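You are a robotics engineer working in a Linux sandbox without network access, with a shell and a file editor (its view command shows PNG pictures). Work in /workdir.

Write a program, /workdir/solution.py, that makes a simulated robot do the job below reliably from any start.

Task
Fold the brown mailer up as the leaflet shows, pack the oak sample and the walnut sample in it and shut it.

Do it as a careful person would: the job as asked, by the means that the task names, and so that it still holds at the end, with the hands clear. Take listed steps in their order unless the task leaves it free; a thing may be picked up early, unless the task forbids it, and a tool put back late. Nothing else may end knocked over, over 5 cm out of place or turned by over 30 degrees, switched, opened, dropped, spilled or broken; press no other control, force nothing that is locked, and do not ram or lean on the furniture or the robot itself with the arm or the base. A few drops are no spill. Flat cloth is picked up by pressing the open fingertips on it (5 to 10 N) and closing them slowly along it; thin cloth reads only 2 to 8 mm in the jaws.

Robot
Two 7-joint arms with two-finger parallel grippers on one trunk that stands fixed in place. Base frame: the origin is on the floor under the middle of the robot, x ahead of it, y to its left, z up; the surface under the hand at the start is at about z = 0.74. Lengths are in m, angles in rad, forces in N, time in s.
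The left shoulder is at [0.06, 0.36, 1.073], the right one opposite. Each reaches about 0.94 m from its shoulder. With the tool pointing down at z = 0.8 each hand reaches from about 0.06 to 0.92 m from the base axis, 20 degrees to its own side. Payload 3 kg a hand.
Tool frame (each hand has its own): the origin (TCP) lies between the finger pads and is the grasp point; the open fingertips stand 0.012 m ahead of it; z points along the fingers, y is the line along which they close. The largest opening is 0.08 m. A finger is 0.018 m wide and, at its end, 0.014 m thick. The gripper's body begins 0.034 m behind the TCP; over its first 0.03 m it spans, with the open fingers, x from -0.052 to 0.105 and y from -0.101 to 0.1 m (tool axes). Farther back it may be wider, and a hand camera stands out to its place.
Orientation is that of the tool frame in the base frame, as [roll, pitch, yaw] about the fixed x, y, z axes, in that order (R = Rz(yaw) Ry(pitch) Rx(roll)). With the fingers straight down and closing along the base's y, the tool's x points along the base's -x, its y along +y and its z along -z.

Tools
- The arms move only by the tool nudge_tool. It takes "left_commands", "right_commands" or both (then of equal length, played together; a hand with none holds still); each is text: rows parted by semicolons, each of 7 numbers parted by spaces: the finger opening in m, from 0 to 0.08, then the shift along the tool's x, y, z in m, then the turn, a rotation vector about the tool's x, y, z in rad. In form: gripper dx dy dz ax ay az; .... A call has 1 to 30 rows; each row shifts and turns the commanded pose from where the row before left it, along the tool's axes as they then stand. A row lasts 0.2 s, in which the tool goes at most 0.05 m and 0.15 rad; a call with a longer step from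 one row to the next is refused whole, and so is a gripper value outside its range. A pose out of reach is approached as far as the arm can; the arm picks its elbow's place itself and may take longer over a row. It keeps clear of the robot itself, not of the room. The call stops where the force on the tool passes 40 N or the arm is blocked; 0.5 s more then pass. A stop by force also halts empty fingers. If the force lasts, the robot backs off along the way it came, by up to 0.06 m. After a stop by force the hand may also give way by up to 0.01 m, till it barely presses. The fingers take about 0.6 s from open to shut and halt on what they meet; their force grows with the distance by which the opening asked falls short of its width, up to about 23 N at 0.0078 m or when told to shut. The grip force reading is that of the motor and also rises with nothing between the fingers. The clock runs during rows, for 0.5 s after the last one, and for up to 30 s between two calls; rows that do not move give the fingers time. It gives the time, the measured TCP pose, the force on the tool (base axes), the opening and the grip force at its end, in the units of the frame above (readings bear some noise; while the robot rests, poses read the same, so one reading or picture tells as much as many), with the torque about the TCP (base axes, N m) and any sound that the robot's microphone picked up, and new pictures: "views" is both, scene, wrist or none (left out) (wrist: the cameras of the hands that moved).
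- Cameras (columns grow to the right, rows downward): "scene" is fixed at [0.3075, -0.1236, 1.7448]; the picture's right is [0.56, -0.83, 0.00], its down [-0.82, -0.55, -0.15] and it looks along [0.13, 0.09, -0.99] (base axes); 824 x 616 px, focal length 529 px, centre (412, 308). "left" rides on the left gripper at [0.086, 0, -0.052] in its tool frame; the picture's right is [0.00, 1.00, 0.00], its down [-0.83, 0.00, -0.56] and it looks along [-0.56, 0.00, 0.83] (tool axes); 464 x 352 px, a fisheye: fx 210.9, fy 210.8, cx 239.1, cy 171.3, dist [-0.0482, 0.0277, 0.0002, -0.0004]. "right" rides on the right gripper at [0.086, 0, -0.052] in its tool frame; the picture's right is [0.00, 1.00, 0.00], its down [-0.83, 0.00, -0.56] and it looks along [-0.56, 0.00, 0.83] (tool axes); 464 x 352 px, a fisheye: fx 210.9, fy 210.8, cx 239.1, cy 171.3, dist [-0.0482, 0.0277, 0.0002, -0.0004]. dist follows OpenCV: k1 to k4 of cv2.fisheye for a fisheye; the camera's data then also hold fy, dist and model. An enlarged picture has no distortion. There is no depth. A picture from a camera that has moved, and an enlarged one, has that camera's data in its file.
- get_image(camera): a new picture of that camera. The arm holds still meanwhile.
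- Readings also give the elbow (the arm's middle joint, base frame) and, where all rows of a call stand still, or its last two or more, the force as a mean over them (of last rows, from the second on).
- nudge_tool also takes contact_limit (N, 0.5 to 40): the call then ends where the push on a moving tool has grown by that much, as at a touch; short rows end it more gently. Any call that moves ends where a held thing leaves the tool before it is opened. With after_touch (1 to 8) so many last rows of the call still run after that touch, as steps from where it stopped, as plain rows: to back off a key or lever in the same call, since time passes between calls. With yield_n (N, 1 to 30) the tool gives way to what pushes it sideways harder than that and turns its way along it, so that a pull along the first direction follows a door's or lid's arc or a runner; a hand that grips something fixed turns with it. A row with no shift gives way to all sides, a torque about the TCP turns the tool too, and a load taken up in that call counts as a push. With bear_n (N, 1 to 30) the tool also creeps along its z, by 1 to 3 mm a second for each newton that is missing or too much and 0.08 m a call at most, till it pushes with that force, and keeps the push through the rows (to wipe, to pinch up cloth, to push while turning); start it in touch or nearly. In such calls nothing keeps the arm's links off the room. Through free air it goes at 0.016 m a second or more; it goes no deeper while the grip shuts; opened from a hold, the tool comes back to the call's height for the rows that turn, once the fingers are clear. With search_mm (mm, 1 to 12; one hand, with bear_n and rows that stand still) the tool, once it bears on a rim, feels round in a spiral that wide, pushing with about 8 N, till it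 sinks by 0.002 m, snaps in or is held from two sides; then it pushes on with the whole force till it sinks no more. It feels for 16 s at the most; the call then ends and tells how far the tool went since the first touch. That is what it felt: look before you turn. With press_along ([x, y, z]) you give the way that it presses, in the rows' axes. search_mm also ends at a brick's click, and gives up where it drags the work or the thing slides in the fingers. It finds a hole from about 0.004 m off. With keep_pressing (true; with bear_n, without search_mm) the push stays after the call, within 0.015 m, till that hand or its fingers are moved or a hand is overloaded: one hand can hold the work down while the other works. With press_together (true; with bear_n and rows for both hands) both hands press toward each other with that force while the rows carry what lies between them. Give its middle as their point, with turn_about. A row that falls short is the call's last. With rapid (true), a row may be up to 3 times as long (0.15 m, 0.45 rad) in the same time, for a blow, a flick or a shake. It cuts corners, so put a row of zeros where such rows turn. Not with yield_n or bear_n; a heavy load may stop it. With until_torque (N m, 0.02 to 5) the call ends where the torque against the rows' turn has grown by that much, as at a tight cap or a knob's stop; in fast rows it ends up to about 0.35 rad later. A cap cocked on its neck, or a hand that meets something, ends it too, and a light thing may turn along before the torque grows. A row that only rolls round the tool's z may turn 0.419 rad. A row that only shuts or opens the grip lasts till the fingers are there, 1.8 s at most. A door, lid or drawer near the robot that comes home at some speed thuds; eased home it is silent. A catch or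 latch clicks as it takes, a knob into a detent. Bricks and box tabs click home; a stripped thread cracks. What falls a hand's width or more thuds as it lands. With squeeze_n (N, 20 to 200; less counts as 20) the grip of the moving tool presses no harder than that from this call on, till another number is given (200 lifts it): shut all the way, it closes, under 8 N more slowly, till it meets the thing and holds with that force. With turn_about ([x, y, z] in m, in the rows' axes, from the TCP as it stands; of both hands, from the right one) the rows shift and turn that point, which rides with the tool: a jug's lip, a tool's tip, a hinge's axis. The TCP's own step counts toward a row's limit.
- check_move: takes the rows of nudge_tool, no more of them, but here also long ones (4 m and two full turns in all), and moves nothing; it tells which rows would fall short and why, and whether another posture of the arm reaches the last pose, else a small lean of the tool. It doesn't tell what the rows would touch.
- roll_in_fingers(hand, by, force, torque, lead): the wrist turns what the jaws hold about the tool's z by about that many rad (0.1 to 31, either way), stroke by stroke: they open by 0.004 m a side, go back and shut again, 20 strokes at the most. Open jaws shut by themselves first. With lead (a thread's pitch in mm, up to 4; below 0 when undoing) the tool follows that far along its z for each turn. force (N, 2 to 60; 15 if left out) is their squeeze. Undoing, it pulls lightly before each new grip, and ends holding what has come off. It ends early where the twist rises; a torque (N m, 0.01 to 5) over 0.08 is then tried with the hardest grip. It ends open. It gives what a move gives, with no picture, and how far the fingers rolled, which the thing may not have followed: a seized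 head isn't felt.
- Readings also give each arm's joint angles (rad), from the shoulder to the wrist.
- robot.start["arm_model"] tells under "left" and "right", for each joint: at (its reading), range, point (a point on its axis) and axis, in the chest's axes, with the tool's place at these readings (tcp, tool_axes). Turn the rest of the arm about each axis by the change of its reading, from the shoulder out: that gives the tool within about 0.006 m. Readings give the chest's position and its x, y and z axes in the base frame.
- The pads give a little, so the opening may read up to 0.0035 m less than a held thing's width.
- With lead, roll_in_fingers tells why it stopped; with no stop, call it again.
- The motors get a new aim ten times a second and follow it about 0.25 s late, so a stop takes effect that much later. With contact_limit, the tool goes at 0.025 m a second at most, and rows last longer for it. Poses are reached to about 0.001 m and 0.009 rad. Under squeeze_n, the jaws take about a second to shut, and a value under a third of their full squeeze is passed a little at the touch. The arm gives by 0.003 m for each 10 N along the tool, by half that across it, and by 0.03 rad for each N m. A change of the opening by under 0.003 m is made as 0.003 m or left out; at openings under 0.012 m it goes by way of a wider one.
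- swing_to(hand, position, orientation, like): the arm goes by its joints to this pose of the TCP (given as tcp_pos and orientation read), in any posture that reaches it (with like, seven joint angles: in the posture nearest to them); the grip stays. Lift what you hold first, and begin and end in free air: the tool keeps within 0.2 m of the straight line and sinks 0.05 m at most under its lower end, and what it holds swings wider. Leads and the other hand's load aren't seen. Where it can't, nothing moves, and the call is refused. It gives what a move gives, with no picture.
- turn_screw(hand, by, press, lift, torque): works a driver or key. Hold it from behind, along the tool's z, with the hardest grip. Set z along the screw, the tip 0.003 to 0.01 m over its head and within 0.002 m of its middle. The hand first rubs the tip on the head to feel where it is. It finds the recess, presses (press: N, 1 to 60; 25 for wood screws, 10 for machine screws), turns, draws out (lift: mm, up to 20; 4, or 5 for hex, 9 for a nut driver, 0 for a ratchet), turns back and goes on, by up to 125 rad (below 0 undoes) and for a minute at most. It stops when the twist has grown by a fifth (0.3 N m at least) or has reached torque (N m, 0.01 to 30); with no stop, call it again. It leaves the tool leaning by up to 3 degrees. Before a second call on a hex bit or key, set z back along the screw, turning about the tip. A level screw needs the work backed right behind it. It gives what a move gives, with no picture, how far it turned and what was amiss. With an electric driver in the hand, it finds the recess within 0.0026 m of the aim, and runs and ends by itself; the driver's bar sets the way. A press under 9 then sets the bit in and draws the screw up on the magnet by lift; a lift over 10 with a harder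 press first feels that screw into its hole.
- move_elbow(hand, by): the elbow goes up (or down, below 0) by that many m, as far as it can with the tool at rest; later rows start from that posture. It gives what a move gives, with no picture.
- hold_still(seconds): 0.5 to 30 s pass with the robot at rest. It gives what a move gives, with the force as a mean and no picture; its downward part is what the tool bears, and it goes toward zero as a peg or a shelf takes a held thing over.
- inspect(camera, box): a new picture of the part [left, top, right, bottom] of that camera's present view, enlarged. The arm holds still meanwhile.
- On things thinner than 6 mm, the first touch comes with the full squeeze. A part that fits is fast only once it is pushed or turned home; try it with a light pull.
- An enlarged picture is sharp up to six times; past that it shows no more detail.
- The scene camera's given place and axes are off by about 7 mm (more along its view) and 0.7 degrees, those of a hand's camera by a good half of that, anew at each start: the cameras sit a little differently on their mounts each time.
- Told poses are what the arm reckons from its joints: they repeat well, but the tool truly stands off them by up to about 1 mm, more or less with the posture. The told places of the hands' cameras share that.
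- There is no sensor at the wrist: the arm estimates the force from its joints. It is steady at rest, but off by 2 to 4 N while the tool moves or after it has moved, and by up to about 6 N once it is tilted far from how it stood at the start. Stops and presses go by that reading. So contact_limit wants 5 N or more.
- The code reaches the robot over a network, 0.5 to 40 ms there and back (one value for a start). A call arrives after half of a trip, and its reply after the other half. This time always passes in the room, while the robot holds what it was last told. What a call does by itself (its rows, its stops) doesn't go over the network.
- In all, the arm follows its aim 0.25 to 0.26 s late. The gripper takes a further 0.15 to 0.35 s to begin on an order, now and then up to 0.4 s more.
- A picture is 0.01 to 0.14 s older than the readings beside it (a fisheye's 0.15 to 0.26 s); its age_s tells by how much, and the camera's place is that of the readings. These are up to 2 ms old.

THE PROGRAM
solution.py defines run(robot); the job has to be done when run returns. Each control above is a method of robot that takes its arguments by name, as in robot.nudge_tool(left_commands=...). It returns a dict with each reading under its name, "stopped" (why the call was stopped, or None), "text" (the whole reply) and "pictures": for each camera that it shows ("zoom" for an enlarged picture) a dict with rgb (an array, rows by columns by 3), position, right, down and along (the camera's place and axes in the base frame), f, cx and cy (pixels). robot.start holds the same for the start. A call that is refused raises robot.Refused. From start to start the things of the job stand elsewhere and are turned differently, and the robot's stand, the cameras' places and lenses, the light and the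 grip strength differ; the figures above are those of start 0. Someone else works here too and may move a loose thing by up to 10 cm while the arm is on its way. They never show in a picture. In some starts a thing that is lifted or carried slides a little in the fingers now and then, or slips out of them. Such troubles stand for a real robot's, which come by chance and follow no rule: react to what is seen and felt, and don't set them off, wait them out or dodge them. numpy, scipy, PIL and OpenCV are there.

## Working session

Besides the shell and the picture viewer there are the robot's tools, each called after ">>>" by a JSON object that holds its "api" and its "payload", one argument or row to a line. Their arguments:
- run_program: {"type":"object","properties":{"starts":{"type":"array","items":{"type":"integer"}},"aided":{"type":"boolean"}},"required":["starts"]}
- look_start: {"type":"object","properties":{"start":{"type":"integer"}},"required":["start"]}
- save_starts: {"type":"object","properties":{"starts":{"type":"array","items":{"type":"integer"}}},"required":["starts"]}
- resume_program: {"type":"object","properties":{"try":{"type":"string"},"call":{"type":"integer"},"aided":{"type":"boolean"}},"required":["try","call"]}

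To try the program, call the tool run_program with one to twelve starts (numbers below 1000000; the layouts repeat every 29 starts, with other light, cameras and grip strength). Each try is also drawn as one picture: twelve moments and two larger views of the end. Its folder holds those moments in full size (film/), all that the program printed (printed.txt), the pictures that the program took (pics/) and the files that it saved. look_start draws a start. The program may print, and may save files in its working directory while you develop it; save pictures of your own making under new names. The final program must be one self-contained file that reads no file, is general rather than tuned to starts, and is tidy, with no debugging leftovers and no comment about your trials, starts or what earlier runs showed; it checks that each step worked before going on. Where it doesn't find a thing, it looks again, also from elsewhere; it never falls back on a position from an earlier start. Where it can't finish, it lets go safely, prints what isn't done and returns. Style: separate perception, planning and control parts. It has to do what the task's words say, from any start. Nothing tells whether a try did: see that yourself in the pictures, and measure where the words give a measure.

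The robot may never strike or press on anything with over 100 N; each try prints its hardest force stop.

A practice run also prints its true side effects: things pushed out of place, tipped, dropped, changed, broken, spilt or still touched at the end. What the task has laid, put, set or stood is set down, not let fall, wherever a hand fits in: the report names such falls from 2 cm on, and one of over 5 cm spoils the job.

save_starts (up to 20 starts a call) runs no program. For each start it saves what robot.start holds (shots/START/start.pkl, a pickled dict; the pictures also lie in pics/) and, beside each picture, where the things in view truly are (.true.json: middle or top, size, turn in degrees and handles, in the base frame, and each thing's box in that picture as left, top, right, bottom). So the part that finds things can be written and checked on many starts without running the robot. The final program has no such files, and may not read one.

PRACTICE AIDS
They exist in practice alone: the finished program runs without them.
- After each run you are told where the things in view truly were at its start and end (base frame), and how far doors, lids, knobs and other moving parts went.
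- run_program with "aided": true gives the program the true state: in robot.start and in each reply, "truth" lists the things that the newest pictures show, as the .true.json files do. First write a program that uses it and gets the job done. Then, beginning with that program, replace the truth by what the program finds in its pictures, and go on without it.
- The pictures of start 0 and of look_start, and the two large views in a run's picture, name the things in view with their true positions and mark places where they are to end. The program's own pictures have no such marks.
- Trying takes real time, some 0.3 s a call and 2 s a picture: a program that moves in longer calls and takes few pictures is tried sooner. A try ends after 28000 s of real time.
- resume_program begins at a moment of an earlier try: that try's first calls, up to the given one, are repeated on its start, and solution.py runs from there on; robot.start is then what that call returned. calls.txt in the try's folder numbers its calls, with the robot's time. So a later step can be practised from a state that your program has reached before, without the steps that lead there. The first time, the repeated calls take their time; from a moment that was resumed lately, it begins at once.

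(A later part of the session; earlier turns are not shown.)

```bash
cd /workdir; cat dev/plan.py; cat dev/stages.py
```

```text
"""hand paths in the blank frame (mm): waypoints are (fingertip centre, R, opening)"""
from lib import *
def corner(p,R,cx=0,cy=0,g=0):
    """waypoint that puts the fingertip point (cx,cy) at p"""
    return (np.asarray(p,float)-R[:,0]*cx-R[:,1]*cy,R,g)
def up(w,h): return (w[0]+Z*h,w[1],w[2])
def off(w,*d): return (w[0]+V(*d),w[1],w[2])
M=np.diag([-1.,1,1])
def mirror(w): return (M@w[0],M@w[1]@np.diag([1.,-1,1]),w[2])
def grip(w,g): return (w[0],w[1],g)
def press_at(u,v,R,g=0,z=3):
    low=min((R[:,0]*a+R[:,1]*b)[2] for a in (-9,9) for b in (-14-g/2,14+g/2))
    return (V(u,v,z-low),R,g)
def rng(a,b,step): return np.linspace(a,b,int(np.ceil(abs(b-a)/step))+1)
def chain(hinge,out,lengths,angles):
    """end of a row of panels (mid thickness), its direction and its upper normal"""
    t=np.cumsum(angles); p=hinge+sum(l*(out*cd(q)+Z*sd(q)) for l,q in zip(lengths,t))
    return p,out*cd(t[-1])+Z*sd(t[-1]),Z*cd(t[-1])-out*sd(t[-1])
def touch(p,R,inward,depth,g=0):
    """the finger's face that looks inward meets p, depth mm above the tip"""
    a=R.T@inward
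    if abs(a[0])>abs(a[1]): return corner(p+R[:,2]*depth,R,9*np.sign(a[0]),0,g)
    return corner(p+R[:,2]*depth,R,0,(14+g/2)*np.sign(a[1]),g)
# front wall
FW_HOLD=press_at(-25,15,lean(42,90,-90))
FWH=V(42,-56.5,1.5)
def fw_first(a,k):
    e,d,n=chain(FWH,-Y,[60.3],[a]); return touch(e+1.5*n-k*d,lean(10,90,0),Y,3.05)
def fw_push(a,k=5,m=0):
    R=lean(np.interp(a,(50,100,130,145),(0,33,33,26)),-90,0); e,d,n=chain(FWH,-Y,[60.3],[a])
    edge=e-k*d-1.5*n+R[:,2]*m
    face=FWH+np.interp(a,(75,130),(50,48))*d-1.5*n
    t=np.clip((a-62)/13,0,1)
    return corner(edge*(1-t)+face*t,R,0,14*np.sign(R[1,1]))
# back wall
def side_hold(s,u=180,v=0): return press_at(s*u,v,lean(22,90-90*s,90-90*s),60)
BWL=(61,109.6,53.9)
LID_HOLD=side_hold(-1,60,170)
def tf_first(a,k):
    e,d,n=chain(V(25,227.1,1.5),Y,[53.9],[a]); return touch(e+1.5*n-k*d,lean(14,-90,0),-Y,3.05)
def bw_push(a,k=0,m=10,t0=18):
    b=np.interp(a,(0,15,110,140),(0,13,13,7)); c=t0+np.interp(a,(0,15,110,140),(0,9,9,0)); u=np.interp(a,(15,70),(-40,15))
    lam=np.interp(a,(20,70),(0,25)); R=rot(Y,np.interp(a,(15,60),(0,12)))@lean(lam,90,-90)
    if a<=90:
        e,d,n=chain(V(u,56.5,1.5),Y,BWL,(a,b,c)); w=np.clip((a+b+c+lam-75)/15,0,1)
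        p=e-1.5*n-k*Y+m*((1-w)*lean(lam,90,-90)[:,2]-w*d)
    else:
        s=m+np.interp(a,(90,135),(0,110))
        e,d,n=chain(V(u,56.5,1.5),Y,(61,109.6-max(0,s-53.9),max(0,53.9-s)),(a,b,c)); p=e-1.5*n
    return corner(p,R,9,0)
# ears
def ear_dirs(a,s):
    """s: -1 front, 1 back; direction along the ear and normal of its outer face"""
    return V(cd(a),-s*sd(a),0),V(sd(a),s*cd(a),0)
def front_ear(a,back=0):
    e,m=ear_dirs(a,-1); R=lean(15,0,-90)
    return (V(89.8,-59,27)+np.interp(a,(0,90,150),(42,37,33))*e+(1.5+14*abs(m[0])+9*abs(m[1]))*m-Y*back,R,0)
def back_ear(a,back=0,g=72):
    e,m=ear_dirs(a,1); t=np.clip(a,0,90); R=rot(Z,-t)@lean(np.interp(t,(15,60),(24,12)),0,0); mt=ear_dirs(t,1)[1]
    p=V(89.8,61,31)+np.interp(a,(0,90,150),(32,35,42))*e+1.5*m+Y*back
    return (p+9*unit(R[:,0]*(1,1,0))-g/2*mt,R,g)
def wall_grip(u,a=85,z=33,tilt=0,g=0):
    """grip on the front wall; tilt leans the hand along the wall toward +u"""
    d=V(0,-cd(a),sd(a)); return (V(u,-56.5,1.5)+d*(z-1.5),rot(X,90-a)@lean(tilt,0,0),g)
# side walls
SWL=(61,6.8,57.7)
def side_push(a,b,k,m,lam,g=60,v=-2):
    """a: outer wall, b: the two creases over it; k: preload; m: how far the fingertip reaches past the wall's end"""
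    e,d,n=chain(V(93.3,v,1.5),X,SWL,(a,b*.6,b*.4)); R=lean(lam,180,-90); w=np.clip((a+b-lam-75)/15,0,1)
    p=e+np.interp(a+b,(20,60),(1.5,-1.5))*n-k*d+m*((1-w)*R[:,2]-w*d)
    return corner(p,R,0,-(14+g/2)*np.sign(R[0,1]),g)
def straddle(z,pad,g,v=-2):
    """pad: where the inner finger's pad stands"""
    return (V(pad+g/2,v,z),lean(0,0,-90),g)
def bw_push(a,k=0,m=10,t0=18,u0=-40):
    b=np.interp(a,(0,15,110,140,160),(0,13,13,6,0)); c=t0+np.interp(a,(0,15,110,140),(0,9,9,0)); u=np.interp(a,(15,70),(u0,15))
    lam=np.interp(a,(20,70,140,165),(0,25,25,12)); R=rot(Y,np.interp(a,(15,60),(0,12)))@lean(lam,90,-90)
    if a<=90:
        e,d,n=chain(V(u,56.5,1.5),Y,BWL,(a,b,c)); w=np.clip((a+b+c+lam-75)/15,0,1)
        p=e-1.5*n-k*Y+m*((1-w)*lean(lam,90,-90)[:,2]-w*d)
    else:
        r=224.5-m-np.interp(a,(90,135,160),(0,110,148))
        e,d,n=chain(V(u,56.5,1.5),Y,(min(r,61),np.clip(r-61,0,109.6),max(0,r-170.6)),(a,b,c)); p=e-1.5*n
    return corner(p,R,9,np.interp(a,(100,130),(0,14*np.sign(-R[2,1]))))
def fw_second(a,k=0,m=12,u=20):
    R=lean(np.interp(a,(25,60,140,160),(14,22,22,10)),-90,-90); e,d,n=chain(V(u,-56.5,1.5),-Y,[60.3],[a]); w=np.clip((a-50)/15,0,1)
    return corner(e-1.5*n+k*Y+m*((1-w)*R[:,2]-w*d),R,-9,0)
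from plan import *
import time
from arm import ARM,gap,posture
T0=time.time()
class Job:
    def __init__(s,robot,B=None):
        s.robot=robot; s.g=Rig(robot); s.A={}; s.N={}; robot.job=s; s.B=B or true_box(robot.start)
    def look(s):
        s.B=true_box(s.g.r)
    def st(s,t,*keys,h=None):
        g=s.g; s.A.update(ang(g.r)); m=things(g.r).get('brown mailer'); o='%-7s t%.0f '%(t,g.r['time'])
        for k in ([h] if h else HANDS):
            p,R=g.meas(k); o+='%s%s F%s '%(k[0],np.round(s.B.loc(p+R[:,2]*.012)).astype(int),np.round(s.B.R.T@g.force(k)).astype(int))
        a=ang(g.r); o+=' '.join('%s=%s'%(k,'%.0f'%a[k] if k in a else '?') for k in keys)
        if m: o+=' @%s %.0f/%s'%(np.round(s.B.loc(m['centre']))[:2].astype(int),m['yaw']-s.B.yaw,m['tilt'])
        print(' '.join(o.split()))
    def qs(s,t=''):
        q={h:np.array(s.g.r[h+'_joint angles']) for h in HANDS}
        print('  q',t,*[np.round(q[h],2).tolist() for h in HANDS],gap(*[ARM[h].caps(q[h]) for h in HANDS]))
    def mv(s,step=.04,**kw):
        for h in HANDS:
            if h in kw: kw[h]=[None if w is None else s.B.pose(*w) for w in kw[h]]
        return s.g.go(step=step,**kw)
    def do(s,side,work=None,hold=None,**kw):
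        """paths are written for a worker on the right (side=1)"""
        f=(lambda w:w) if side>0 else mirror
        for h,ws in zip(('right','left')[::side],(work,hold)):
            if ws is not None: kw[h]=[None if w is None else f(w) for w in ws]
        return s.mv(**kw)
    def rise(s,z=240):
        ws={}
        for h,sg in zip(HANDS,(-1,1)):
            p,R,g=s.here(h)
            if p[2]<z-20 or sg*p[0]<150: ws[h]=[(V(p[0],p[1],max(z,p[2])),R,g),(V(sg*max(sg*p[0],190),p[1],max(z,p[2])),R,g)]
        if ws: s.mv(**ws)
    def swing(s,h,w,turn=.8,z=240):
        p,R,g=s.B.pose(*w); q=posture(h,p,R,turn); t0=s.g.r['time']
        for k in rng(0,z-w[0][2],15): q=ARM[h].ik(p+Z*k*1e-3,R,q)[0]
        p=p+Z*k*1e-3
        s.g.r=s.robot.swing_to(hand=h,position=p.tolist(),orientation=Rot.from_matrix(R).as_euler('xyz').tolist(),like=q.tolist())
        s.g.sync(h)
        if s.g.r['stopped'] or np.abs(q-s.g.r[h+'_joint angles']).max()>.1: print('swing',h,np.round(q,2),s.g.r[h+'_joint angles'],'%.1fs'%(s.g.r['time']-t0),s.g.r['stopped'],np.round((s.g.p[h]-p)*1e3,1))
    def enter(s,side,work=None,hold=None,turn=.8):
        f=(lambda w:w) if side>0 else mirror; s.rise(); ws={}
        for h,w in zip(('right','left')[::side],(work,hold)):
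            if w is not None: s.swing(h,f(w),turn); ws[h]=[up(f(w),30),f(w)]
        s.mv(**ws)
    def hold(s,t): s.g.r=s.robot.hold_still(seconds=t)
    def here(s,h):
        R=s.g.R[h]; return (s.B.loc(s.g.p[h]+R[:,2]*.012),s.B.R.T@R,s.g.g[h]*1e3)
    def drag(s,c,yaw,h='right',n=12):
        sg=1 if h=='right' else -1; B0=s.B; B1=Box(c,yaw); dy=(yaw-B0.yaw+180)%360-180; P=V(0,40,3); p0=B0.pt(P); p1=B1.pt(P); d=(p0+p1)/2-ARM[h].P[0]
        cam=np.degrees(np.arctan2(d[1],d[0]))+180+45*sg-dy/2-B0.yaw; H=(P,lean(0,0,cam),80)
        s.rise(); s.swing(h,H,.3); s.mv(**{h:[up(H,30),up(H,9)]}); s.press(h,H,n); p,R=s.g.p[h],s.g.R[h]; s.st('down',h=h)
        k=int(max(np.linalg.norm(p1-p0)/.006,abs(dy)/3,4)); ts=np.linspace(0,1,k+1)[1:]
        s.g.go(**{h:[(p+(p1-p0)*t,rot(Z,dy*t)@R) for t in ts]}); s.B=B1; s.st('end',h=h); s.mv(**{h:[up(H,10),up(H,120)]},views='scene'); s.st('drag'); s.look()
    def front_lip(s):
        H=FW_HOLD; w0=fw_first(0,-7)
        s.enter(1,hold=up(H,9),work=up(w0,9),turn=.5); s.press('left',H,24)
        s.mv(left=[None,off(s.here('left'),0,-2,0)],right=[up(w0,2),up(w0,-.8)],step=.002,views='wrist'); s.st('hold')
        s.mv(right=[up(fw_first(0,4),-.8)],step=.003)
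        s.mv(right=[fw_first(a,4+min(a,15)/10) for a in rng(0,33,3)],step=.003); s.st('33','fw')
        w1=fw_push(0,-7)
        s.mv(right=[fw_first(a,3+a/15) for a in rng(29,13,4)]+[fw_first(10,-7),up(w1,2)],step=.004); s.st('rel','fw')
        s.mv(right=[fw_push(a,5,np.interp(a,(10,50),(8,6))) for a in range(10,60,5)],step=.003); s.st('55','fw')
        s.mv(right=[fw_push(a,3,7) for a in (45,35,28)]+[fw_push(24,-8,7)],step=.008,views='wrist'); s.st('rel','fw')
        s.mv(left=[up(H,20),up(H,110)],right=[up(fw_push(24,-8,7),110)],views='scene'); s.look()
    def tuck(s):
        H=LID_HOLD; w0=tf_first(0,-7)
        s.enter(-1,hold=up(H,9),work=off(w0,0,-40,100),turn=.3)
        s.do(-1,work=[off(w0,0,-15,40),up(w0,9)]); s.press('right',mirror(H),24)
        s.do(-1,hold=[None,off(mirror(s.here('right')),0,2,0)],work=[up(w0,2),up(w0,-.8)],step=.002,views='wrist'); s.st('hold')
        s.do(-1,work=[up(tf_first(0,4),-.8)],step=.003)
        s.do(-1,work=[tf_first(a,4+min(a,15)/10) for a in rng(0,45,3)],step=.003); s.st('45','tf','lid')
        s.do(-1,work=[tf_first(a,3+a/20) for a in rng(41,17,4)]+[tf_first(14,-7)],step=.004); s.st('rel','tf','lid')
        s.do(-1,hold=[up(H,10),up(H,90)],work=[off(tf_first(14,-7),0,0,20),off(tf_first(14,-7),0,-20,80)],views='wrist'); s.look()
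    def back(s,top=165):
        H=grip(side_hold(-1,175),70); w0=bw_push(0,-8,15); K=('bw','lid','tf','row','fw')
        s.enter(-1,hold=up(H,9),work=off(w0,0,-40,100),turn=.5); s.do(-1,work=[off(w0,0,-15,45),up(w0,20),up(w0,9)]); s.press('right',mirror(H),27)
        s.do(-1,work=[w0],step=.002,views='wrist'); s.st('hold',*K)
        s.do(-1,work=[bw_push(0,3,15)]+[bw_push(a,3,15) for a in (1,2,3,5)],step=.004); s.st('5',*K)
        s.do(-1,work=[bw_push(a,np.interp(a,(5,12),(3,0)),15) for a in (7,9,12,15,20,25,30)],step=.01); s.st('30',*K)
        s.do(-1,work=[bw_push(a,0,np.interp(a,(30,60),(15,20))) for a in range(35,101,5)],step=.015,views='scene'); s.st('100',*K)
        s.do(-1,work=[bw_push(a,0,20) for a in rng(104,top,4)],step=.012,views='scene'); s.st('top',*K,'lbe')
        s.hold(8); s.st('held',*K,'lbe')
        s.do(-1,work=[bw_push(a,0,20) for a in rng(top-5,80,8)]+[off(bw_push(80,0,20),0,10,50)],step=.025,views='scene'); s.st('rel',*K,'lbe')
    def front(s,top=160):
        K=('fw','bw','lfe'); w0=fw_second(26,-10); s.look()
        s.do(-1,work=[(V(60,60,275),mirror(s.here('left'))[1],0),(V(60,-150,275),w0[1],0),off(w0,0,-20,60),w0],step=.04); s.st('at',*K)
        s.do(-1,work=[fw_second(a,np.interp(a,(26,55),(3,0))) for a in rng(26,70,4)],step=.006,views='wrist'); s.st('70',*K)
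        s.do(-1,work=[fw_second(a) for a in rng(76,top,6)],step=.008,views='wrist'); s.st('top',*K)
        s.hold(8); s.st('held',*K)
        s.do(-1,work=[fw_second(a) for a in rng(top-10,75,10)]+[off(fw_second(75),0,-10,40)],step=.015,views='wrist'); s.st('rel',*K)
        s.do(-1,hold=[up(mirror(s.here('right')),25)],views='scene'); s.st('end',*K)
    def press(s,h,H,n=24):
        """the hand stands 9 mm over H"""
        f0=s.g.force(h)[2]; d=n/3.3
        s.mv(**{h:[up(H,-d)]},step=.002); f=s.g.force(h)[2]-f0
        if 2<f<n-4: s.mv(**{h:[up(H,-d-(n-f)/3.3)]},step=.002)
        print('press',round(f),round(s.g.force(h)[2]-f0))
    def carry(s,c,yaw,turn=.8):
        h='right'; G=wall_grip(45,g=36); s.enter(1,work=off(G,0,-4,45),turn=turn); s.mv(right=[G],step=.015); s.mv(right=[grip(G,0)]*4); s.st('grip','fw',h=h)
        w=grip(G,0); B0=s.B; ws=[]
        for t in (.02,.07,.15,.3,.5,.7,.85,.93,.98,1): ws.append(Box(B0.o[:2]*(1-t)+V(*c)*t,B0.yaw*(1-t)+yaw*t).pose(*w))
        s.g.go(step=.015,**{h:ws}); s.B=Box(c,yaw); s.mv(right=[G]*3+[off(G,0,-5,70)],views='scene'); s.st('carry','fw','bw'); s.look()
    def ears(s,side,turn=.8):
        H=grip(side_hold(-1,172),70); c='lr'[side>0]; K=(c+'fe',c+'be','fw','bw','lid'); w0=off(back_ear(0),0,7,0)
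        s.enter(side,hold=up(H,9),work=off(w0,60,0,10),turn=turn)
        s.press(('left','right')[side<0],H if side>0 else mirror(H),27)
        s.do(side,work=[off(w0,25,0,0),w0,back_ear(0)],step=.015)
        s.do(side,work=[back_ear(a) for a in rng(7.5,90,7.5)],step=.015,turn=.14,views='wrist'); s.st('b90',*K)
        s.do(side,work=[back_ear(a,np.interp(a,(110,160),(0,4))) for a in rng(100,146,10)],step=.01,views='wrist'); s.st('b160',*K)
        s.hold(8); s.st('held',*K); w0=off(front_ear(0),0,-12,0); b=back_ear(90)
        s.do(side,work=[back_ear(a) for a in rng(130,90,20)]+[off(b,18,0,0),off(b,18,-15,50)],step=.02,views='wrist'); s.st('rel',*K)
        s.do(side,work=[up(w0,55),w0,front_ear(0)],step=.025)
        s.do(side,work=[front_ear(a) for a in rng(10,90,10)],step=.01,views='wrist'); s.st('f90',*K)
        s.do(side,work=[front_ear(a,np.interp(a,(110,160),(0,4))) for a in rng(100,148,10)],step=.01,views='wrist'); s.st('f160',*K)
        s.hold(8); s.st('held',*K)
        s.do(side,work=[front_ear(a) for a in rng(130,70,20)]+[off(front_ear(70),20,0,50)],step=.025,views='wrist'); s.st('rel',*K)
        s.do(side,hold=[up(H,20),up(H,110)],work=[off(front_ear(70),100,0,100)],views='scene'); s.st('end',*K)
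    def sidewall(s,side,turn=.8):
        c='lr'[side>0]; K=(c+'ow',c+'wt',c+'iw',c+'fe',c+'be','fw','bw'); h=('left','right')[side>0]
        H=mirror(wall_grip(45,a=87,z=37,tilt=22,g=30)); w0=side_push(0,0,-8,3.05,12); ax=-H[1][:,2]
        s.enter(side,hold=off(H,*ax*45),work=up(w0,9),turn=turn)
        s.do(side,hold=[H],step=.015); H=grip(H,0); s.do(side,hold=[H]*4)
        s.do(side,hold=[up(H,-2),up(H,-5)],work=[up(w0,2),up(w0,-.8)],step=.002,views='wrist'); s.st('hold',*K)
        s.do(side,work=[up(side_push(0,0,6,3.05,12),-.8)],step=.003); s.st('pre',*K)
        s.do(side,work=[side_push(b/10,b,np.interp(b,(0,15,50),(6,6,2)),np.interp(b,(30,50),(3.05,6)),12) for b in rng(0,52,3)],step=.004,views='wrist'); s.st('52',*K); s.N.update({c+'ow':4,c+'wt':22,c+'iw':14})
        s.do(side,work=[side_push(a,52,2,np.interp(a,(5,40),(6,12)),np.interp(a,(5,40),(12,0))) for a in rng(8,40,4)],step=.01,views='wrist'); s.st('40',*K)
        s.do(side,work=[side_push(a,np.interp(a,(40,70),(52,40)),np.interp(a,(40,60),(2,0)),np.interp(a,(40,80),(12,18)),0) for a in rng(45,90,5)],step=.012,views='wrist'); s.st('90',*K)
        s.do(side,work=[side_push(91,b,0,np.interp(b,(40,90),(18,6)),0) for b in rng(50,90,10)],step=.01,views='both'); s.st('flat',*K)
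        s.do(side,work=[straddle(z,48,60) for z in (58,50)],step=.006,views='wrist'); s.st('z50',*K)
        s.do(side,work=[straddle(z,96-g,g) for z,g in ((46,50),(40,50),(35,44),(30,44),(26,38),(22,38))],step=.006,views='wrist'); s.st('z22',*K)
        for g in (30,22,14):
            s.do(side,work=[straddle(22,95-g,g)]*2,views='wrist'); s.st('g%d'%g,*K)
        s.do(side,work=[straddle(22,90,0)]*5,views='both'); s.st('shut',*K); print(s.g.r[h+'_gripper_width'],s.g.r[h+'_finger_force'])
        s.do(side,work=[straddle(22,75,30)]*4,views='wrist'); s.st('open',*K)
```

```bash
cd /workdir; cat dev/geo.py; cat dev/arm.py; cat dev/fake.py; cat /tmp/p3.py; cat solution.py
```

```text
"""offline geometry in the blank frame, mm"""
from lib import *
from scipy.spatial import ConvexHull
def uniq(a):
    o=[]
    for v in a:
        v=v/np.linalg.norm(v)
        if not any(abs(v@w)>.999 for w in o): o.append(v)
    return np.array(o)
class Cv:
    def __init__(s,v,n=None,e=None,f=None):
        s.v=np.array(v,float)
        if n is None:
            h=ConvexHull(s.v); n=uniq(h.equations[:,:3]); e=[]; f=[]
            for i,nb in enumerate(h.neighbors):
                for j in nb:
                    if j>i and h.equations[i,:3]@h.equations[j,:3]<.999: e.append(np.cross(h.equations[i,:3],h.equations[j,:3]))
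            e=uniq(e); seen=[]
            for q in h.equations:
                if any(np.allclose(q,w,atol=1e-6) for w in seen): continue
                seen.append(q); idx=np.where(abs(s.v@q[:3]+q[3])<1e-6)[0]; c=s.v[idx].mean(0); a=unit(s.v[idx[0]]-c); b=np.cross(q[:3],a)
                f.append(idx[np.argsort(np.arctan2((s.v[idx]-c)@b,(s.v[idx]-c)@a))])
        s.n,s.e,s.f=n,e,f; s.c=s.v.mean(0); s.r=np.linalg.norm(s.v-s.c,axis=1).max()
    def at(s,R,t): return Cv(s.v@R.T+t,s.n@R.T,s.e@R.T,s.f)
def sep(a,b):
    d=np.linalg.norm(a.c-b.c)-a.r-b.r
    if d>40: return d
    x=np.cross(a.e[:,None],b.e[None]).reshape(-1,3); l=np.linalg.norm(x,axis=1); ax=np.r_[a.n,b.n,x[l>1e-3]/l[l>1e-3,None]]
    A=a.v@ax.T; B=b.v@ax.T
    return np.maximum(A.min(0)-B.max(0),B.min(0)-A.max(0)).max()
def box(x,y,z): return Cv([(a,b,c) for a in x for b in y for c in z])
def cyl(r,z,n=10): return Cv([(r*cd(a),r*sd(a),c) for a in np.arange(n)*360/n for c in z])
TIP={s:box((-9,9),(0,14*s),(-4,12)) for s in (1,-1)}
DIA={s:Cv([(x,y*s,z) for x in (-9,9) for y,z in ((0,-4),(14,-4),(10,-20),(24,-20))]) for s in (1,-1)}
ROOT={s:box((-10,10),(10*s,24*s),(-34,-20)) for s in (1,-1)}
BODY={'body':box((-21,21),(-101,101),(-100,-34)),'mid':box((-32,32),(-45,45),(-104,-75)),'cam':box((-15,15),(-22,22),(-14,14)).at(rot(Y,-34),V(90,0,-62)),
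      'strut':Cv([(x,y,z) for y in (-12,12) for x,z in ((20,-98),(20,-82),(90,-62),(95,-80))]),'bbox':box((-52,-20),(-25,25),(-79,-41)),'l7':cyl(46,(-165,-104)),'l6':cyl(60,(-260,-165))}
def hand(tip,R,g=0):
    t=np.asarray(tip,float)-R[:,2]*12; o={k:c.at(R,t) for k,c in BODY.items()}
    for s,n in ((1,'+'),(-1,'-')):
        for k,d in (('tip',TIP),('dia',DIA),('root',ROOT)): o[k+n]=d[s].at(R,t+R[:,1]*s*g/2)
    return o
def rect(u,v): return [(a,b) for a in u for b in v]
EAR=[(90.5,114.5),(116.3,112.7),(141.6,98.3),(141.6,63),(138,58.7),(90.5,58.5)]
WING=[(82.5,119),(89.7,120.7),(96,123),(106.8,130.6),(116,140),(133,165.4),(133,201.3),(82.6,220)]
TUCK=[(77,227.1),(77,257),(75.6,267),(71,274),(63.5,279),(55,281)]
PAN={'base':(None,None,None,rect((-93.3,93.3),(-56.5,56.5))),
 'fw':('base',(0,-56.5),-X,rect((-89.7,89.7),(-116.8,-56.5))),'bw':('base',(0,56.5),X,rect((-89.7,89.7),(117.5,56.5))),
 'lid':('bw',(0,117.5),X,rect((-82.4,82.4),(117.5,227.1))),'tf':('lid',(0,227.1),X,TUCK+[(-a,b) for a,b in TUCK])}
for n,s in (('r',1),('l',-1)):
    m=lambda P,t=1:[(a*s,b*t) for a,b in P]; ax=-Y*s
    PAN[n+'fe']=('fw',(89.8*s,0),ax,m(EAR,-1)); PAN[n+'be']=('bw',(89.8*s,0),ax,m(EAR)); PAN[n+'lw']=('lid',(82*s,0),ax,m(WING))
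    PAN[n+'ow']=('base',(93.3*s,0),ax,m(rect((94,154.3),(-57.6,57.6)))); PAN[n+'wt']=(n+'ow',(154.3*s,0),ax,m(rect((154.3,161.1),(-53.5,53.5))))
    PAN[n+'iw']=(n+'wt',(161.1*s,0),ax,m([(161.1,53.2),(161.1,-53.2),(218.8,50.3),(218.8,-50.3)]))
    for t in (1,-1): PAN[n+'tab%d'%t]=(n+'iw',(161.1*s,0),ax,m([(218.8,17.5),(218.8,41),(222,20.5),(222,38)],t))
SHAPE={k:Cv([(a,b,z) for a,b in p[3] for z in (0,3)]) for k,p in PAN.items()}
def frames(A):
    T={'base':(np.eye(3),np.zeros(3))}
    for k,(par,pv,ax,_) in PAN.items():
        if par is None: continue
        R0,t0=T[par]; R=rot(ax,A.get(k,0)); p=V(*pv,1.5); T[k]=(R0@R,R0@(p-R@p)+t0)
    return T
def panels(A): return {k:SHAPE[k].at(*T) for k,T in frames(A).items()}
def near(A,B,lim=8):
    o=[(sep(a,b),i,j) for i,a in A.items() for j,b in B.items()]
    return sorted((round(float(d),1),i,j) for d,i,j in o if d<lim)
def table(H,lim=6): return sorted((round(float(c.v[:,2].min()),1),k,'table') for k,c in H.items() if c.v[:,2].min()<lim)
def report(tag,A,*hs,lim=5):
    P=panels(A); H=[hand(*h) for h in hs]; f=lambda L:' '.join('%s/%s:%g'%(i,j,d) for d,i,j in L[:5])
    t='%s'%tag
    for i,h in enumerate(H): t+=' | h%d '%i+f(sorted(near(h,P,lim)+table(h,lim)))
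    if len(H)==2: t+=' | hh '+f(near(H[0],H[1],25)[:3])
    print(t)
def draw(A,hs,views=((90,0),(0,0),(-50,35)),size=420,scale=1.,c=(0,20,90)):
    objs=[(c_,(120,170,210)) for c_ in panels(A).values()]
    for h,col in zip(hs,((200,200,255),(255,210,190))): objs+=[(c_,col) for c_ in hand(*h).values()]
    out=[]
    for az,el in views:
        d=-V(cd(az-90)*cd(el),sd(az-90)*cd(el),sd(el)); r=unit(np.cross(d,Z)); dn=np.cross(d,r); im=np.full((size,size,3),255,np.uint8); zb=np.full((size,size),1e9)
        yy,xx=np.mgrid[:size,:size]
        for o,col in objs:
            q=(o.v-c)@np.c_[r,dn,d]; q[:,:2]=q[:,:2]*scale+size/2
            for f in o.f:
                p=q[f]; n=np.cross(p[1]-p[0],p[2]-p[0])
                if abs(n[2])<1e-6: continue
                m=np.zeros((size,size),np.uint8); cv2.fillConvexPoly(m,np.round(p[:,:2]).astype(np.int32),1); cv2.polylines(m,[np.round(p[:,:2]).astype(np.int32)],True,2)
                i=np.nonzero(m); z=np.clip(p[0,2]-(n[0]*(i[1]-p[0,0])+n[1]*(i[0]-p[0,1]))/n[2],p[:,2].min(),p[:,2].max()); ok=z<zb[i]+.3; j=(i[0][ok],i[1][ok])
                zb[j]=z[ok]; im[j]=np.where((m[j]==2)[:,None],40,np.array(col)*(.6+.4*abs(unit(n)[2])))
        if el==0: y=int(size/2+c[2]*scale); im[y]=(0,160,0)
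        out.append(im)
    return np.hstack(out)
"""arm kinematics and a capsule model (base frame, m)"""
from lib import *
import pickle
_S=pickle.load(open('/workdir/shots/0/start.pkl','rb'))
def expm(w,a):
    K=np.array([[0,-w[2],w[1]],[w[2],0,-w[0]],[-w[1],w[0],0]]); return np.eye(3)+np.sin(a)*K+(1-np.cos(a))*K@K
class Arm:
    def __init__(s,h,start=_S):
        m=start['arm_model'][h]; c=np.array(start['chest position'])
        s.q0=np.array(m['at']); s.lim=np.array(m['range']); s.P=np.array(m['point'])+c; s.W=np.array([unit(a) for a in m['axis']]); s.t=np.array(m['tcp'])+c
        u,_,vt=np.linalg.svd(np.array(m['tool_axes']).T); s.T=u@vt
    def fk(s,q):
        R=np.eye(3); t=np.zeros(3); P=[]; W=[]
        for p,w,a in zip(s.P,s.W,q-s.q0):
            P.append(R@p+t); W.append(R@w); Q=expm(w,a); t=R@(p-Q@p)+t; R=R@Q
        return R@s.t+t,R@s.T,np.array(P),np.array(W)
    def ik(s,p,R,q,pull=None,n=60):
        q=np.array(q,float)
        for i in range(n):
            t,T,P,W=s.fk(q); e=np.r_[p-t,.3*Rot.from_matrix(R@T.T).as_rotvec()]; J=np.r_[np.cross(W,t-P).T,.3*W.T]
            Ji=J.T@np.linalg.inv(J@J.T+1e-5*np.eye(6)); d=Ji@e
            if pull is not None and i<n-8: d+=(np.eye(7)-Ji@J)@pull(q)
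            elif np.abs(e).max()<1e-5: break
            q=np.clip(q+d*min(1,.3/max(np.abs(d).max(),1e-9)),s.lim[:,0],s.lim[:,1])
        return q,np.linalg.norm(e)
    def caps(s,q):
        t,T,P,W=s.fk(q); w=P[4]; a6=W[5]; f=W[4]*np.sign(W[4]@(P[3]-w)); z=T[:,2]; o=t-z*.207
        return {'upper':(P[0],P[2],.065),'elbow':(P[3]-W[3]*.06,P[3]+W[3]*.06,.062),'fore':(P[3],w+f*.2,.06),'plate':(w+f*.2+a6*.075,w+a6*.1,.035),
                'hub':(w-a6*.0,w+a6*.08,.052),'l6':(w,o,.05),'l7':(o-z*.04,t-z*.13,.046),'body':(t-z*.065-T[:,1]*.07,t-z*.065+T[:,1]*.07,.035)}
def segd(a,b,c,d):
    t=np.linspace(0,1,14)[:,None]; A=a+(b-a)*t; B=c+(d-c)*t
    return np.linalg.norm(A[:,None]-B[None],axis=2).min()
def gap(C,D): return min((round(1e3*(segd(*a[:2],*b[:2])-a[2]-b[2])),i,j) for i,a in C.items() for j,b in D.items())
ARM={h:Arm(h) for h in HANDS}
def posture(h,p,R,turn=0.):
    """the posture nearest to an upright elbow; turn swings the elbow outward"""
    A=ARM[h]; sg=-1 if h=='left' else 1; d=p-R[:,2]*.2-A.P[0]; az=sg*np.arctan2(d[1],d[0]); cam=sg*np.arctan2(R[1,0],R[0,0]); mid=A.lim[6].mean()
    q7=(az-cam-mid)%(2*np.pi)-np.pi+mid
    like=V(az-turn,.3,turn,2.2,0,.7,q7)
    return A.ik(p,R,like,lambda q:V(.3,.1,.3,.1,.5,.1,0)*(like-q))[0]
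"""a kinematic stand-in for the robot: reach, joint ends, arm to arm and arm to lid"""
from arm import *
import arm,geo
class Fake:
    class Refused(Exception): pass
    def __init__(s,q=None):
        s.q={h:ARM[h].q0.copy() for h in HANDS} if q is None else {h:np.array(a,float) for h,a in zip(HANDS,q)}
        s.t=0; s.g={h:.08 for h in HANDS}; s.cmd={h:ARM[h].fk(s.q[h])[:2] for h in HANDS}; s.B=None; s.lid=None; s.reset(); s.start=s.reply(); s.calls=0; s.hits={}; s.job=None; s.geo=False
    def reset(s): s.worst={'lim':(9,),'gap':(999,),'lid':(999,),'err':(0,),'trunk':(999,)}
    def reply(s):
        r={'time':s.t,'stopped':None,'text':'','truth':[]}
        for h in HANDS:
            p,R=ARM[h].fk(s.q[h])[:2]; r.update({h+'_tcp_pos':p,h+'_orientation':Rot.from_matrix(R).as_euler('xyz'),h+'_force':[0,0,0],h+'_ft_torque':[0,0,0],h+'_finger_force':0,h+'_gripper_width':s.g[h],h+'_joint angles':s.q[h].copy()})
        return r
    def check(s):
        if s.geo:
            B=s.job.B; P=geo.panels(s.job.N); Hs=[]
            for h in HANDS:
                p,R=ARM[h].fk(s.q[h])[:2]; H=geo.hand(B.loc(p+R[:,2]*.012),B.R.T@R,s.g[h]*1e3); Hs.append(H)
                for d,i,j in geo.near(H,P,s.geo)+geo.table(H,s.geo):
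                    k=(s.calls,h[0],i.rstrip('+-'),j); s.hits[k]=min(d,s.hits.get(k,99))
            for d,i,j in geo.near(*Hs,20): k=(s.calls,'hh',i,j); s.hits[k]=min(d,s.hits.get(k,99))
        C={h:ARM[h].caps(s.q[h]) for h in HANDS}; W=s.worst
        W['gap']=min(W['gap'],gap({k:C['left'][k] for k in ('fore','plate','hub','l6','l7')},{k:C['right'][k] for k in ('fore','plate','hub','l6','l7')})+(s.calls,))
        for h in HANDS:
            m=np.minimum(s.q[h]-ARM[h].lim[:,0],ARM[h].lim[:,1]-s.q[h]); W['lim']=min(W['lim'],(round(float(m.min()),2),h[0]+str(m.argmin()+1),s.calls))
            if s.lid is not None:
                for k in ('fore','plate','hub','l6'):
                    a,b,r=C[h][k]; P=(a+np.linspace(0,1,12)[:,None]*(b-a)-s.B.o)@s.B.R*1e3
                    for lo,hi in s.lid:
                        W['lid']=min(W['lid'],(round(np.linalg.norm(np.maximum(np.maximum(lo-P,P-hi),0),axis=1).min()-r*1e3),h[0]+k,s.calls))
    def nudge_tool(s,left_commands=None,right_commands=None,**kw):
        s.calls+=1; rows={h:[np.array(r.split(),float) for r in c.split(';')] for h,c in zip(HANDS,(left_commands,right_commands)) if c}
        n=len(next(iter(rows.values())))
        for i in range(n):
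            for h in rows:
                r=rows[h][i]; p,R=s.cmd[h]; s.g[h]=r[0]; k=int(max(1,np.linalg.norm(r[1:4])/.015,np.linalg.norm(r[4:])/.04))
                for t in np.linspace(0,1,k+1)[1:]:
                    c=(p+R@r[1:4]*t,R@Rot.from_rotvec(r[4:]*t).as_matrix()); s.q[h],e=ARM[h].ik(*c,s.q[h],n=6)
                s.cmd[h]=c; s.worst['err']=max(s.worst['err'],(round(e*1e3),h[0],s.calls))
            if i%2==0 or i==n-1: s.check()
        s.t+=.2*n+.5; return s.reply()
    def hold_still(s,seconds): s.calls+=1; s.t+=seconds; return s.reply()
    def swing_to(s,hand,position,orientation,like):
        s.calls+=1; R=Rot.from_euler('xyz',orientation).as_matrix(); like=np.array(like)
        s.q[hand],e=ARM[hand].ik(np.array(position),R,like,lambda q:.5*(like-q)); s.cmd[hand]=(np.array(position),R); s.t+=3; s.worst['err']=max(s.worst['err'],(round(e*1e3),hand[0],s.calls)); return s.reply()
LID_UP=[(V(-133,56,0),V(133,70,165)),(V(-77,50,0),V(77,70,228))]
def dry(fn,c,yaw,q=None,lid=None,quiet=True,N=None,lim=0):
    import stages,io,contextlib
    f=Fake(q); f.B=Box(c,yaw); f.lid=lid; j=stages.Job(f,f.B); j.look=lambda:None; j.N=dict(N or {}); f.geo=lim
    with contextlib.redirect_stdout(io.StringIO()) if quiet else contextlib.nullcontext(): fn(j)
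    return f
def hits(f,skip=('tip',)):
    o={}
    for (c,h,i,j),d in sorted(f.hits.items()):
        if i not in skip: o.setdefault((c,h),[]).append('%s/%s:%g'%(i,j,d))
    for k,v in o.items(): print(*k,*v)
import sys; sys.path.insert(0,'/workdir/dev')
from fake import *
import geo
for c in ((.37,.05),(.40,.10),(.45,.05),(.45,.15),(.40,.2)):
    print(c)
    f=dry(lambda j:j.front_lip(),c,-90); print(' lip ',f.worst)
    f=dry(lambda j:j.tuck(),c,-90); print(' tuck',f.worst)
    f=dry(lambda j:(j.back(),j.front()),c,-90); print(' back',f.worst)
H=mirror(grip(side_hold(-1,175),70))
for a in (30,60,90,110,130,150,165): geo.report('bw%d'%a,dict(bw=a,lid=np.interp(a,(0,15,110,140,160),(0,13,13,6,0)),tf=18,fw=27),mirror(bw_push(a,0,20)),H)
for a in (26,40,60,90,120,140,160): geo.report('fw%d'%a,dict(bw=98,tf=16,fw=a),mirror(fw_second(a)),H)
import sys; sys.path.insert(0,'/workdir/dev')
from stages import *
def run(robot):
    s=Job(robot); side=1; c='r'; K=(c+'ow',c+'wt',c+'iw',c+'fe',c+'be','fw','bw'); h='right'
    s.g.g['left']=0.; s.g.strict=False
    s.do(side,work=[straddle(23,95-20,20)]*2,views='wrist'); s.st('g20',*K)
    for z in (12,9,7,5,3):
        s.do(side,work=[straddle(z,75,20)],step=.002,views='wrist'); s.st('z%d'%z,*K)
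        if s.g.force(h)[2]>32: break
    s.hold(5); s.st('held',*K)
    for g in (14,0):
        s.do(side,work=[straddle(z,90-g/2,g)]*4,views='wrist'); s.st('g%d'%g,*K); print(s.g.r[h+'_gripper_width'],s.g.r[h+'_finger_force'])
    s.do(side,work=[straddle(z,70,40)]*4+[straddle(30,70,40)],views='wrist'); s.st('open',*K)
```

```bash
cd /workdir; sed -i 's/^import geo$/import geo\nfrom plan import */' /tmp/p3.py; time python3 /tmp/p3.py; ls runs | tail -5; ls runs/041_start0/film
```

```text
(0.37, 0.05)
 lip  {'lim': (0.34, 'r4', 12), 'gap': (113, 'hub', 'l6', 8), 'lid': (999,), 'err': (0, 'r', 12), 'trunk': (999,)}
 tuck {'lim': (0.73, 'r6', 6), 'gap': (60, 'l7', 'l7', 4), 'lid': (999,), 'err': (0, 'r', 11), 'trunk': (999,)}
 back {'lim': (0.0, 'l3', 16), 'gap': (125, 'l6', 'plate', 16), 'lid': (999,), 'err': (12, 'l', 18), 'trunk': (999,)}
(0.4, 0.1)
 lip  {'lim': (0.52, 'r4', 12), 'gap': (108, 'hub', 'l6', 8), 'lid': (999,), 'err': (0, 'r', 12), 'trunk': (999,)}
 tuck {'lim': (0.72, 'l4', 1), 'gap': (60, 'l7', 'l7', 4), 'lid': (999,), 'err': (0, 'r', 11), 'trunk': (999,)}
 back {'lim': (0.0, 'l4', 14), 'gap': (79, 'hub', 'plate', 18), 'lid': (999,), 'err': (29, 'l', 14), 'trunk': (999,)}
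(0.45, 0.05)
 lip  {'lim': (0.47, 'r4', 12), 'gap': (112, 'hub', 'l6', 8), 'lid': (999,), 'err': (0, 'r', 12), 'trunk': (999,)}
 tuck {'lim': (0.75, 'l2', 7), 'gap': (60, 'l7', 'l7', 4), 'lid': (999,), 'err': (0, 'r', 11), 'trunk': (999,)}
 back {'lim': (0.02, 'l3', 16), 'gap': (112, 'l6', 'plate', 16), 'lid': (999,), 'err': (0, 'r', 19), 'trunk': (999,)}
(0.45, 0.15)
 lip  {'lim': (0.71, 'l4', 1), 'gap': (96, 'fore', 'l7', 4), 'lid': (999,), 'err': (0, 'r', 12), 'trunk': (999,)}
 tuck {'lim': (0.71, 'l4', 1), 'gap': (60, 'l7', 'l7', 4), 'lid': (999,), 'err': (0, 'r', 11), 'trunk': (999,)}
 back {'lim': (0.0, 'l4', 14), 'gap': (147, 'l6', 'hub', 16), 'lid': (999,), 'err': (50, 'l', 14), 'trunk': (999,)}
(0.4, 0.2)
 lip  {'lim': (0.71, 'l4', 1), 'gap': (77, 'fore', 'l7', 4), 'lid': (999,), 'err': (0, 'r', 12), 'trunk': (999,)}
 tuck {'lim': (0.71, 'l4', 1), 'gap': (60, 'l7', 'l7', 4), 'lid': (999,), 'err': (0, 'r', 11), 'trunk': (999,)}
 back {'lim': (0.0, 'l2', 14), 'gap': (159, 'l6', 'hub', 16), 'lid': (999,), 'err': (451, 'l', 14), 'trunk': (999,)}
bw30 | h0 tip-/tf:-7.3 tip+/tf:-6.8 dia+/tf:-3.2 dia-/tf:-2.2 | h1 tip+/riw:0 tip-/riw:0 tip+/table:3 tip-/table:3 | hh 
bw60 | h0 tip+/tf:-5.4 tip-/tf:-5.3 dia+/tf:0.4 dia-/tf:0.4 | h1 tip+/riw:0 tip-/riw:0 tip+/table:3 tip-/table:3 | hh 
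bw90 | h0 tip+/tf:-6.8 tip-/tf:-5.3 | h1 tip+/riw:0 tip-/riw:0 tip+/table:3 tip-/table:3 | hh 
bw110 | h0 tip+/lid:-1.2 tip-/lid:0.4 | h1 tip+/riw:0 tip-/riw:0 tip+/table:3 tip-/table:3 | hh 
bw130 | h0 tip+/lid:-0.1 tip-/lid:2.1 | h1 tip+/riw:0 tip-/riw:0 tip+/table:3 tip-/table:3 | hh 
bw150 | h0 tip+/lid:-0.1 tip+/bw:1.4 tip-/lid:2.5 tip-/bw:4.2 | h1 tip+/riw:0 tip-/riw:0 tip+/table:3 tip-/table:3 | hh 
bw165 | h0 tip+/bw:-0.1 tip-/bw:2.7 tip+/lid:3.9 tip-/lid:3.9 | h1 tip+/riw:0 tip-/riw:0 tip+/table:3 tip-/table:3 | hh 
fw26 | h0 tip+/fw:0 tip-/fw:0 dia+/fw:2.6 dia-/fw:2.6 | h1 tip+/riw:0 tip-/riw:0 tip+/table:3 tip-/table:3 | hh 
fw40 | h0 tip+/fw:-0 tip-/fw:-0 dia+/fw:3.4 dia-/fw:3.4 | h1 tip+/riw:0 tip-/riw:0 tip+/table:3 tip-/table:3 | hh 
fw60 | h0 tip+/fw:-1.1 tip-/fw:-1.1 dia+/fw:3.9 dia-/fw:3.9 | h1 tip+/riw:0 tip-/riw:0 tip+/table:3 tip-/table:3 | hh 
fw90 | h0 tip+/fw:0 tip-/fw:0 | h1 tip+/riw:0 tip-/riw:0 tip+/table:3 tip-/table:3 | hh 
fw120 | h0 tip+/fw:0 tip-/fw:0 | h1 tip+/riw:0 tip-/riw:0 tip+/table:3 tip-/table:3 | hh 
fw140 | h0 tip+/fw:-0 tip-/fw:-0 | h1 tip+/riw:0 tip-/riw:0 tip+/table:3 tip-/table:3 | hh 
fw160 | h0 tip+/fw:0 tip-/fw:0 l6/tf:4.4 | h1 tip+/riw:0 tip-/riw:0 tip+/table:3 tip-/table:3 | hh 
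051_start0
052_start0
053_start0
054_start0
055_start0
00_42s.png
01_44s.png
02_50s.png
03_62s.png
04_67s.png
05_72s.png
06_76s.png
07_82s.png
08_85s.png
09_104s.png
10_107s.png
11_107s.png
real	0m4.378s
user	0m4.466s
sys	0m0.068s
```

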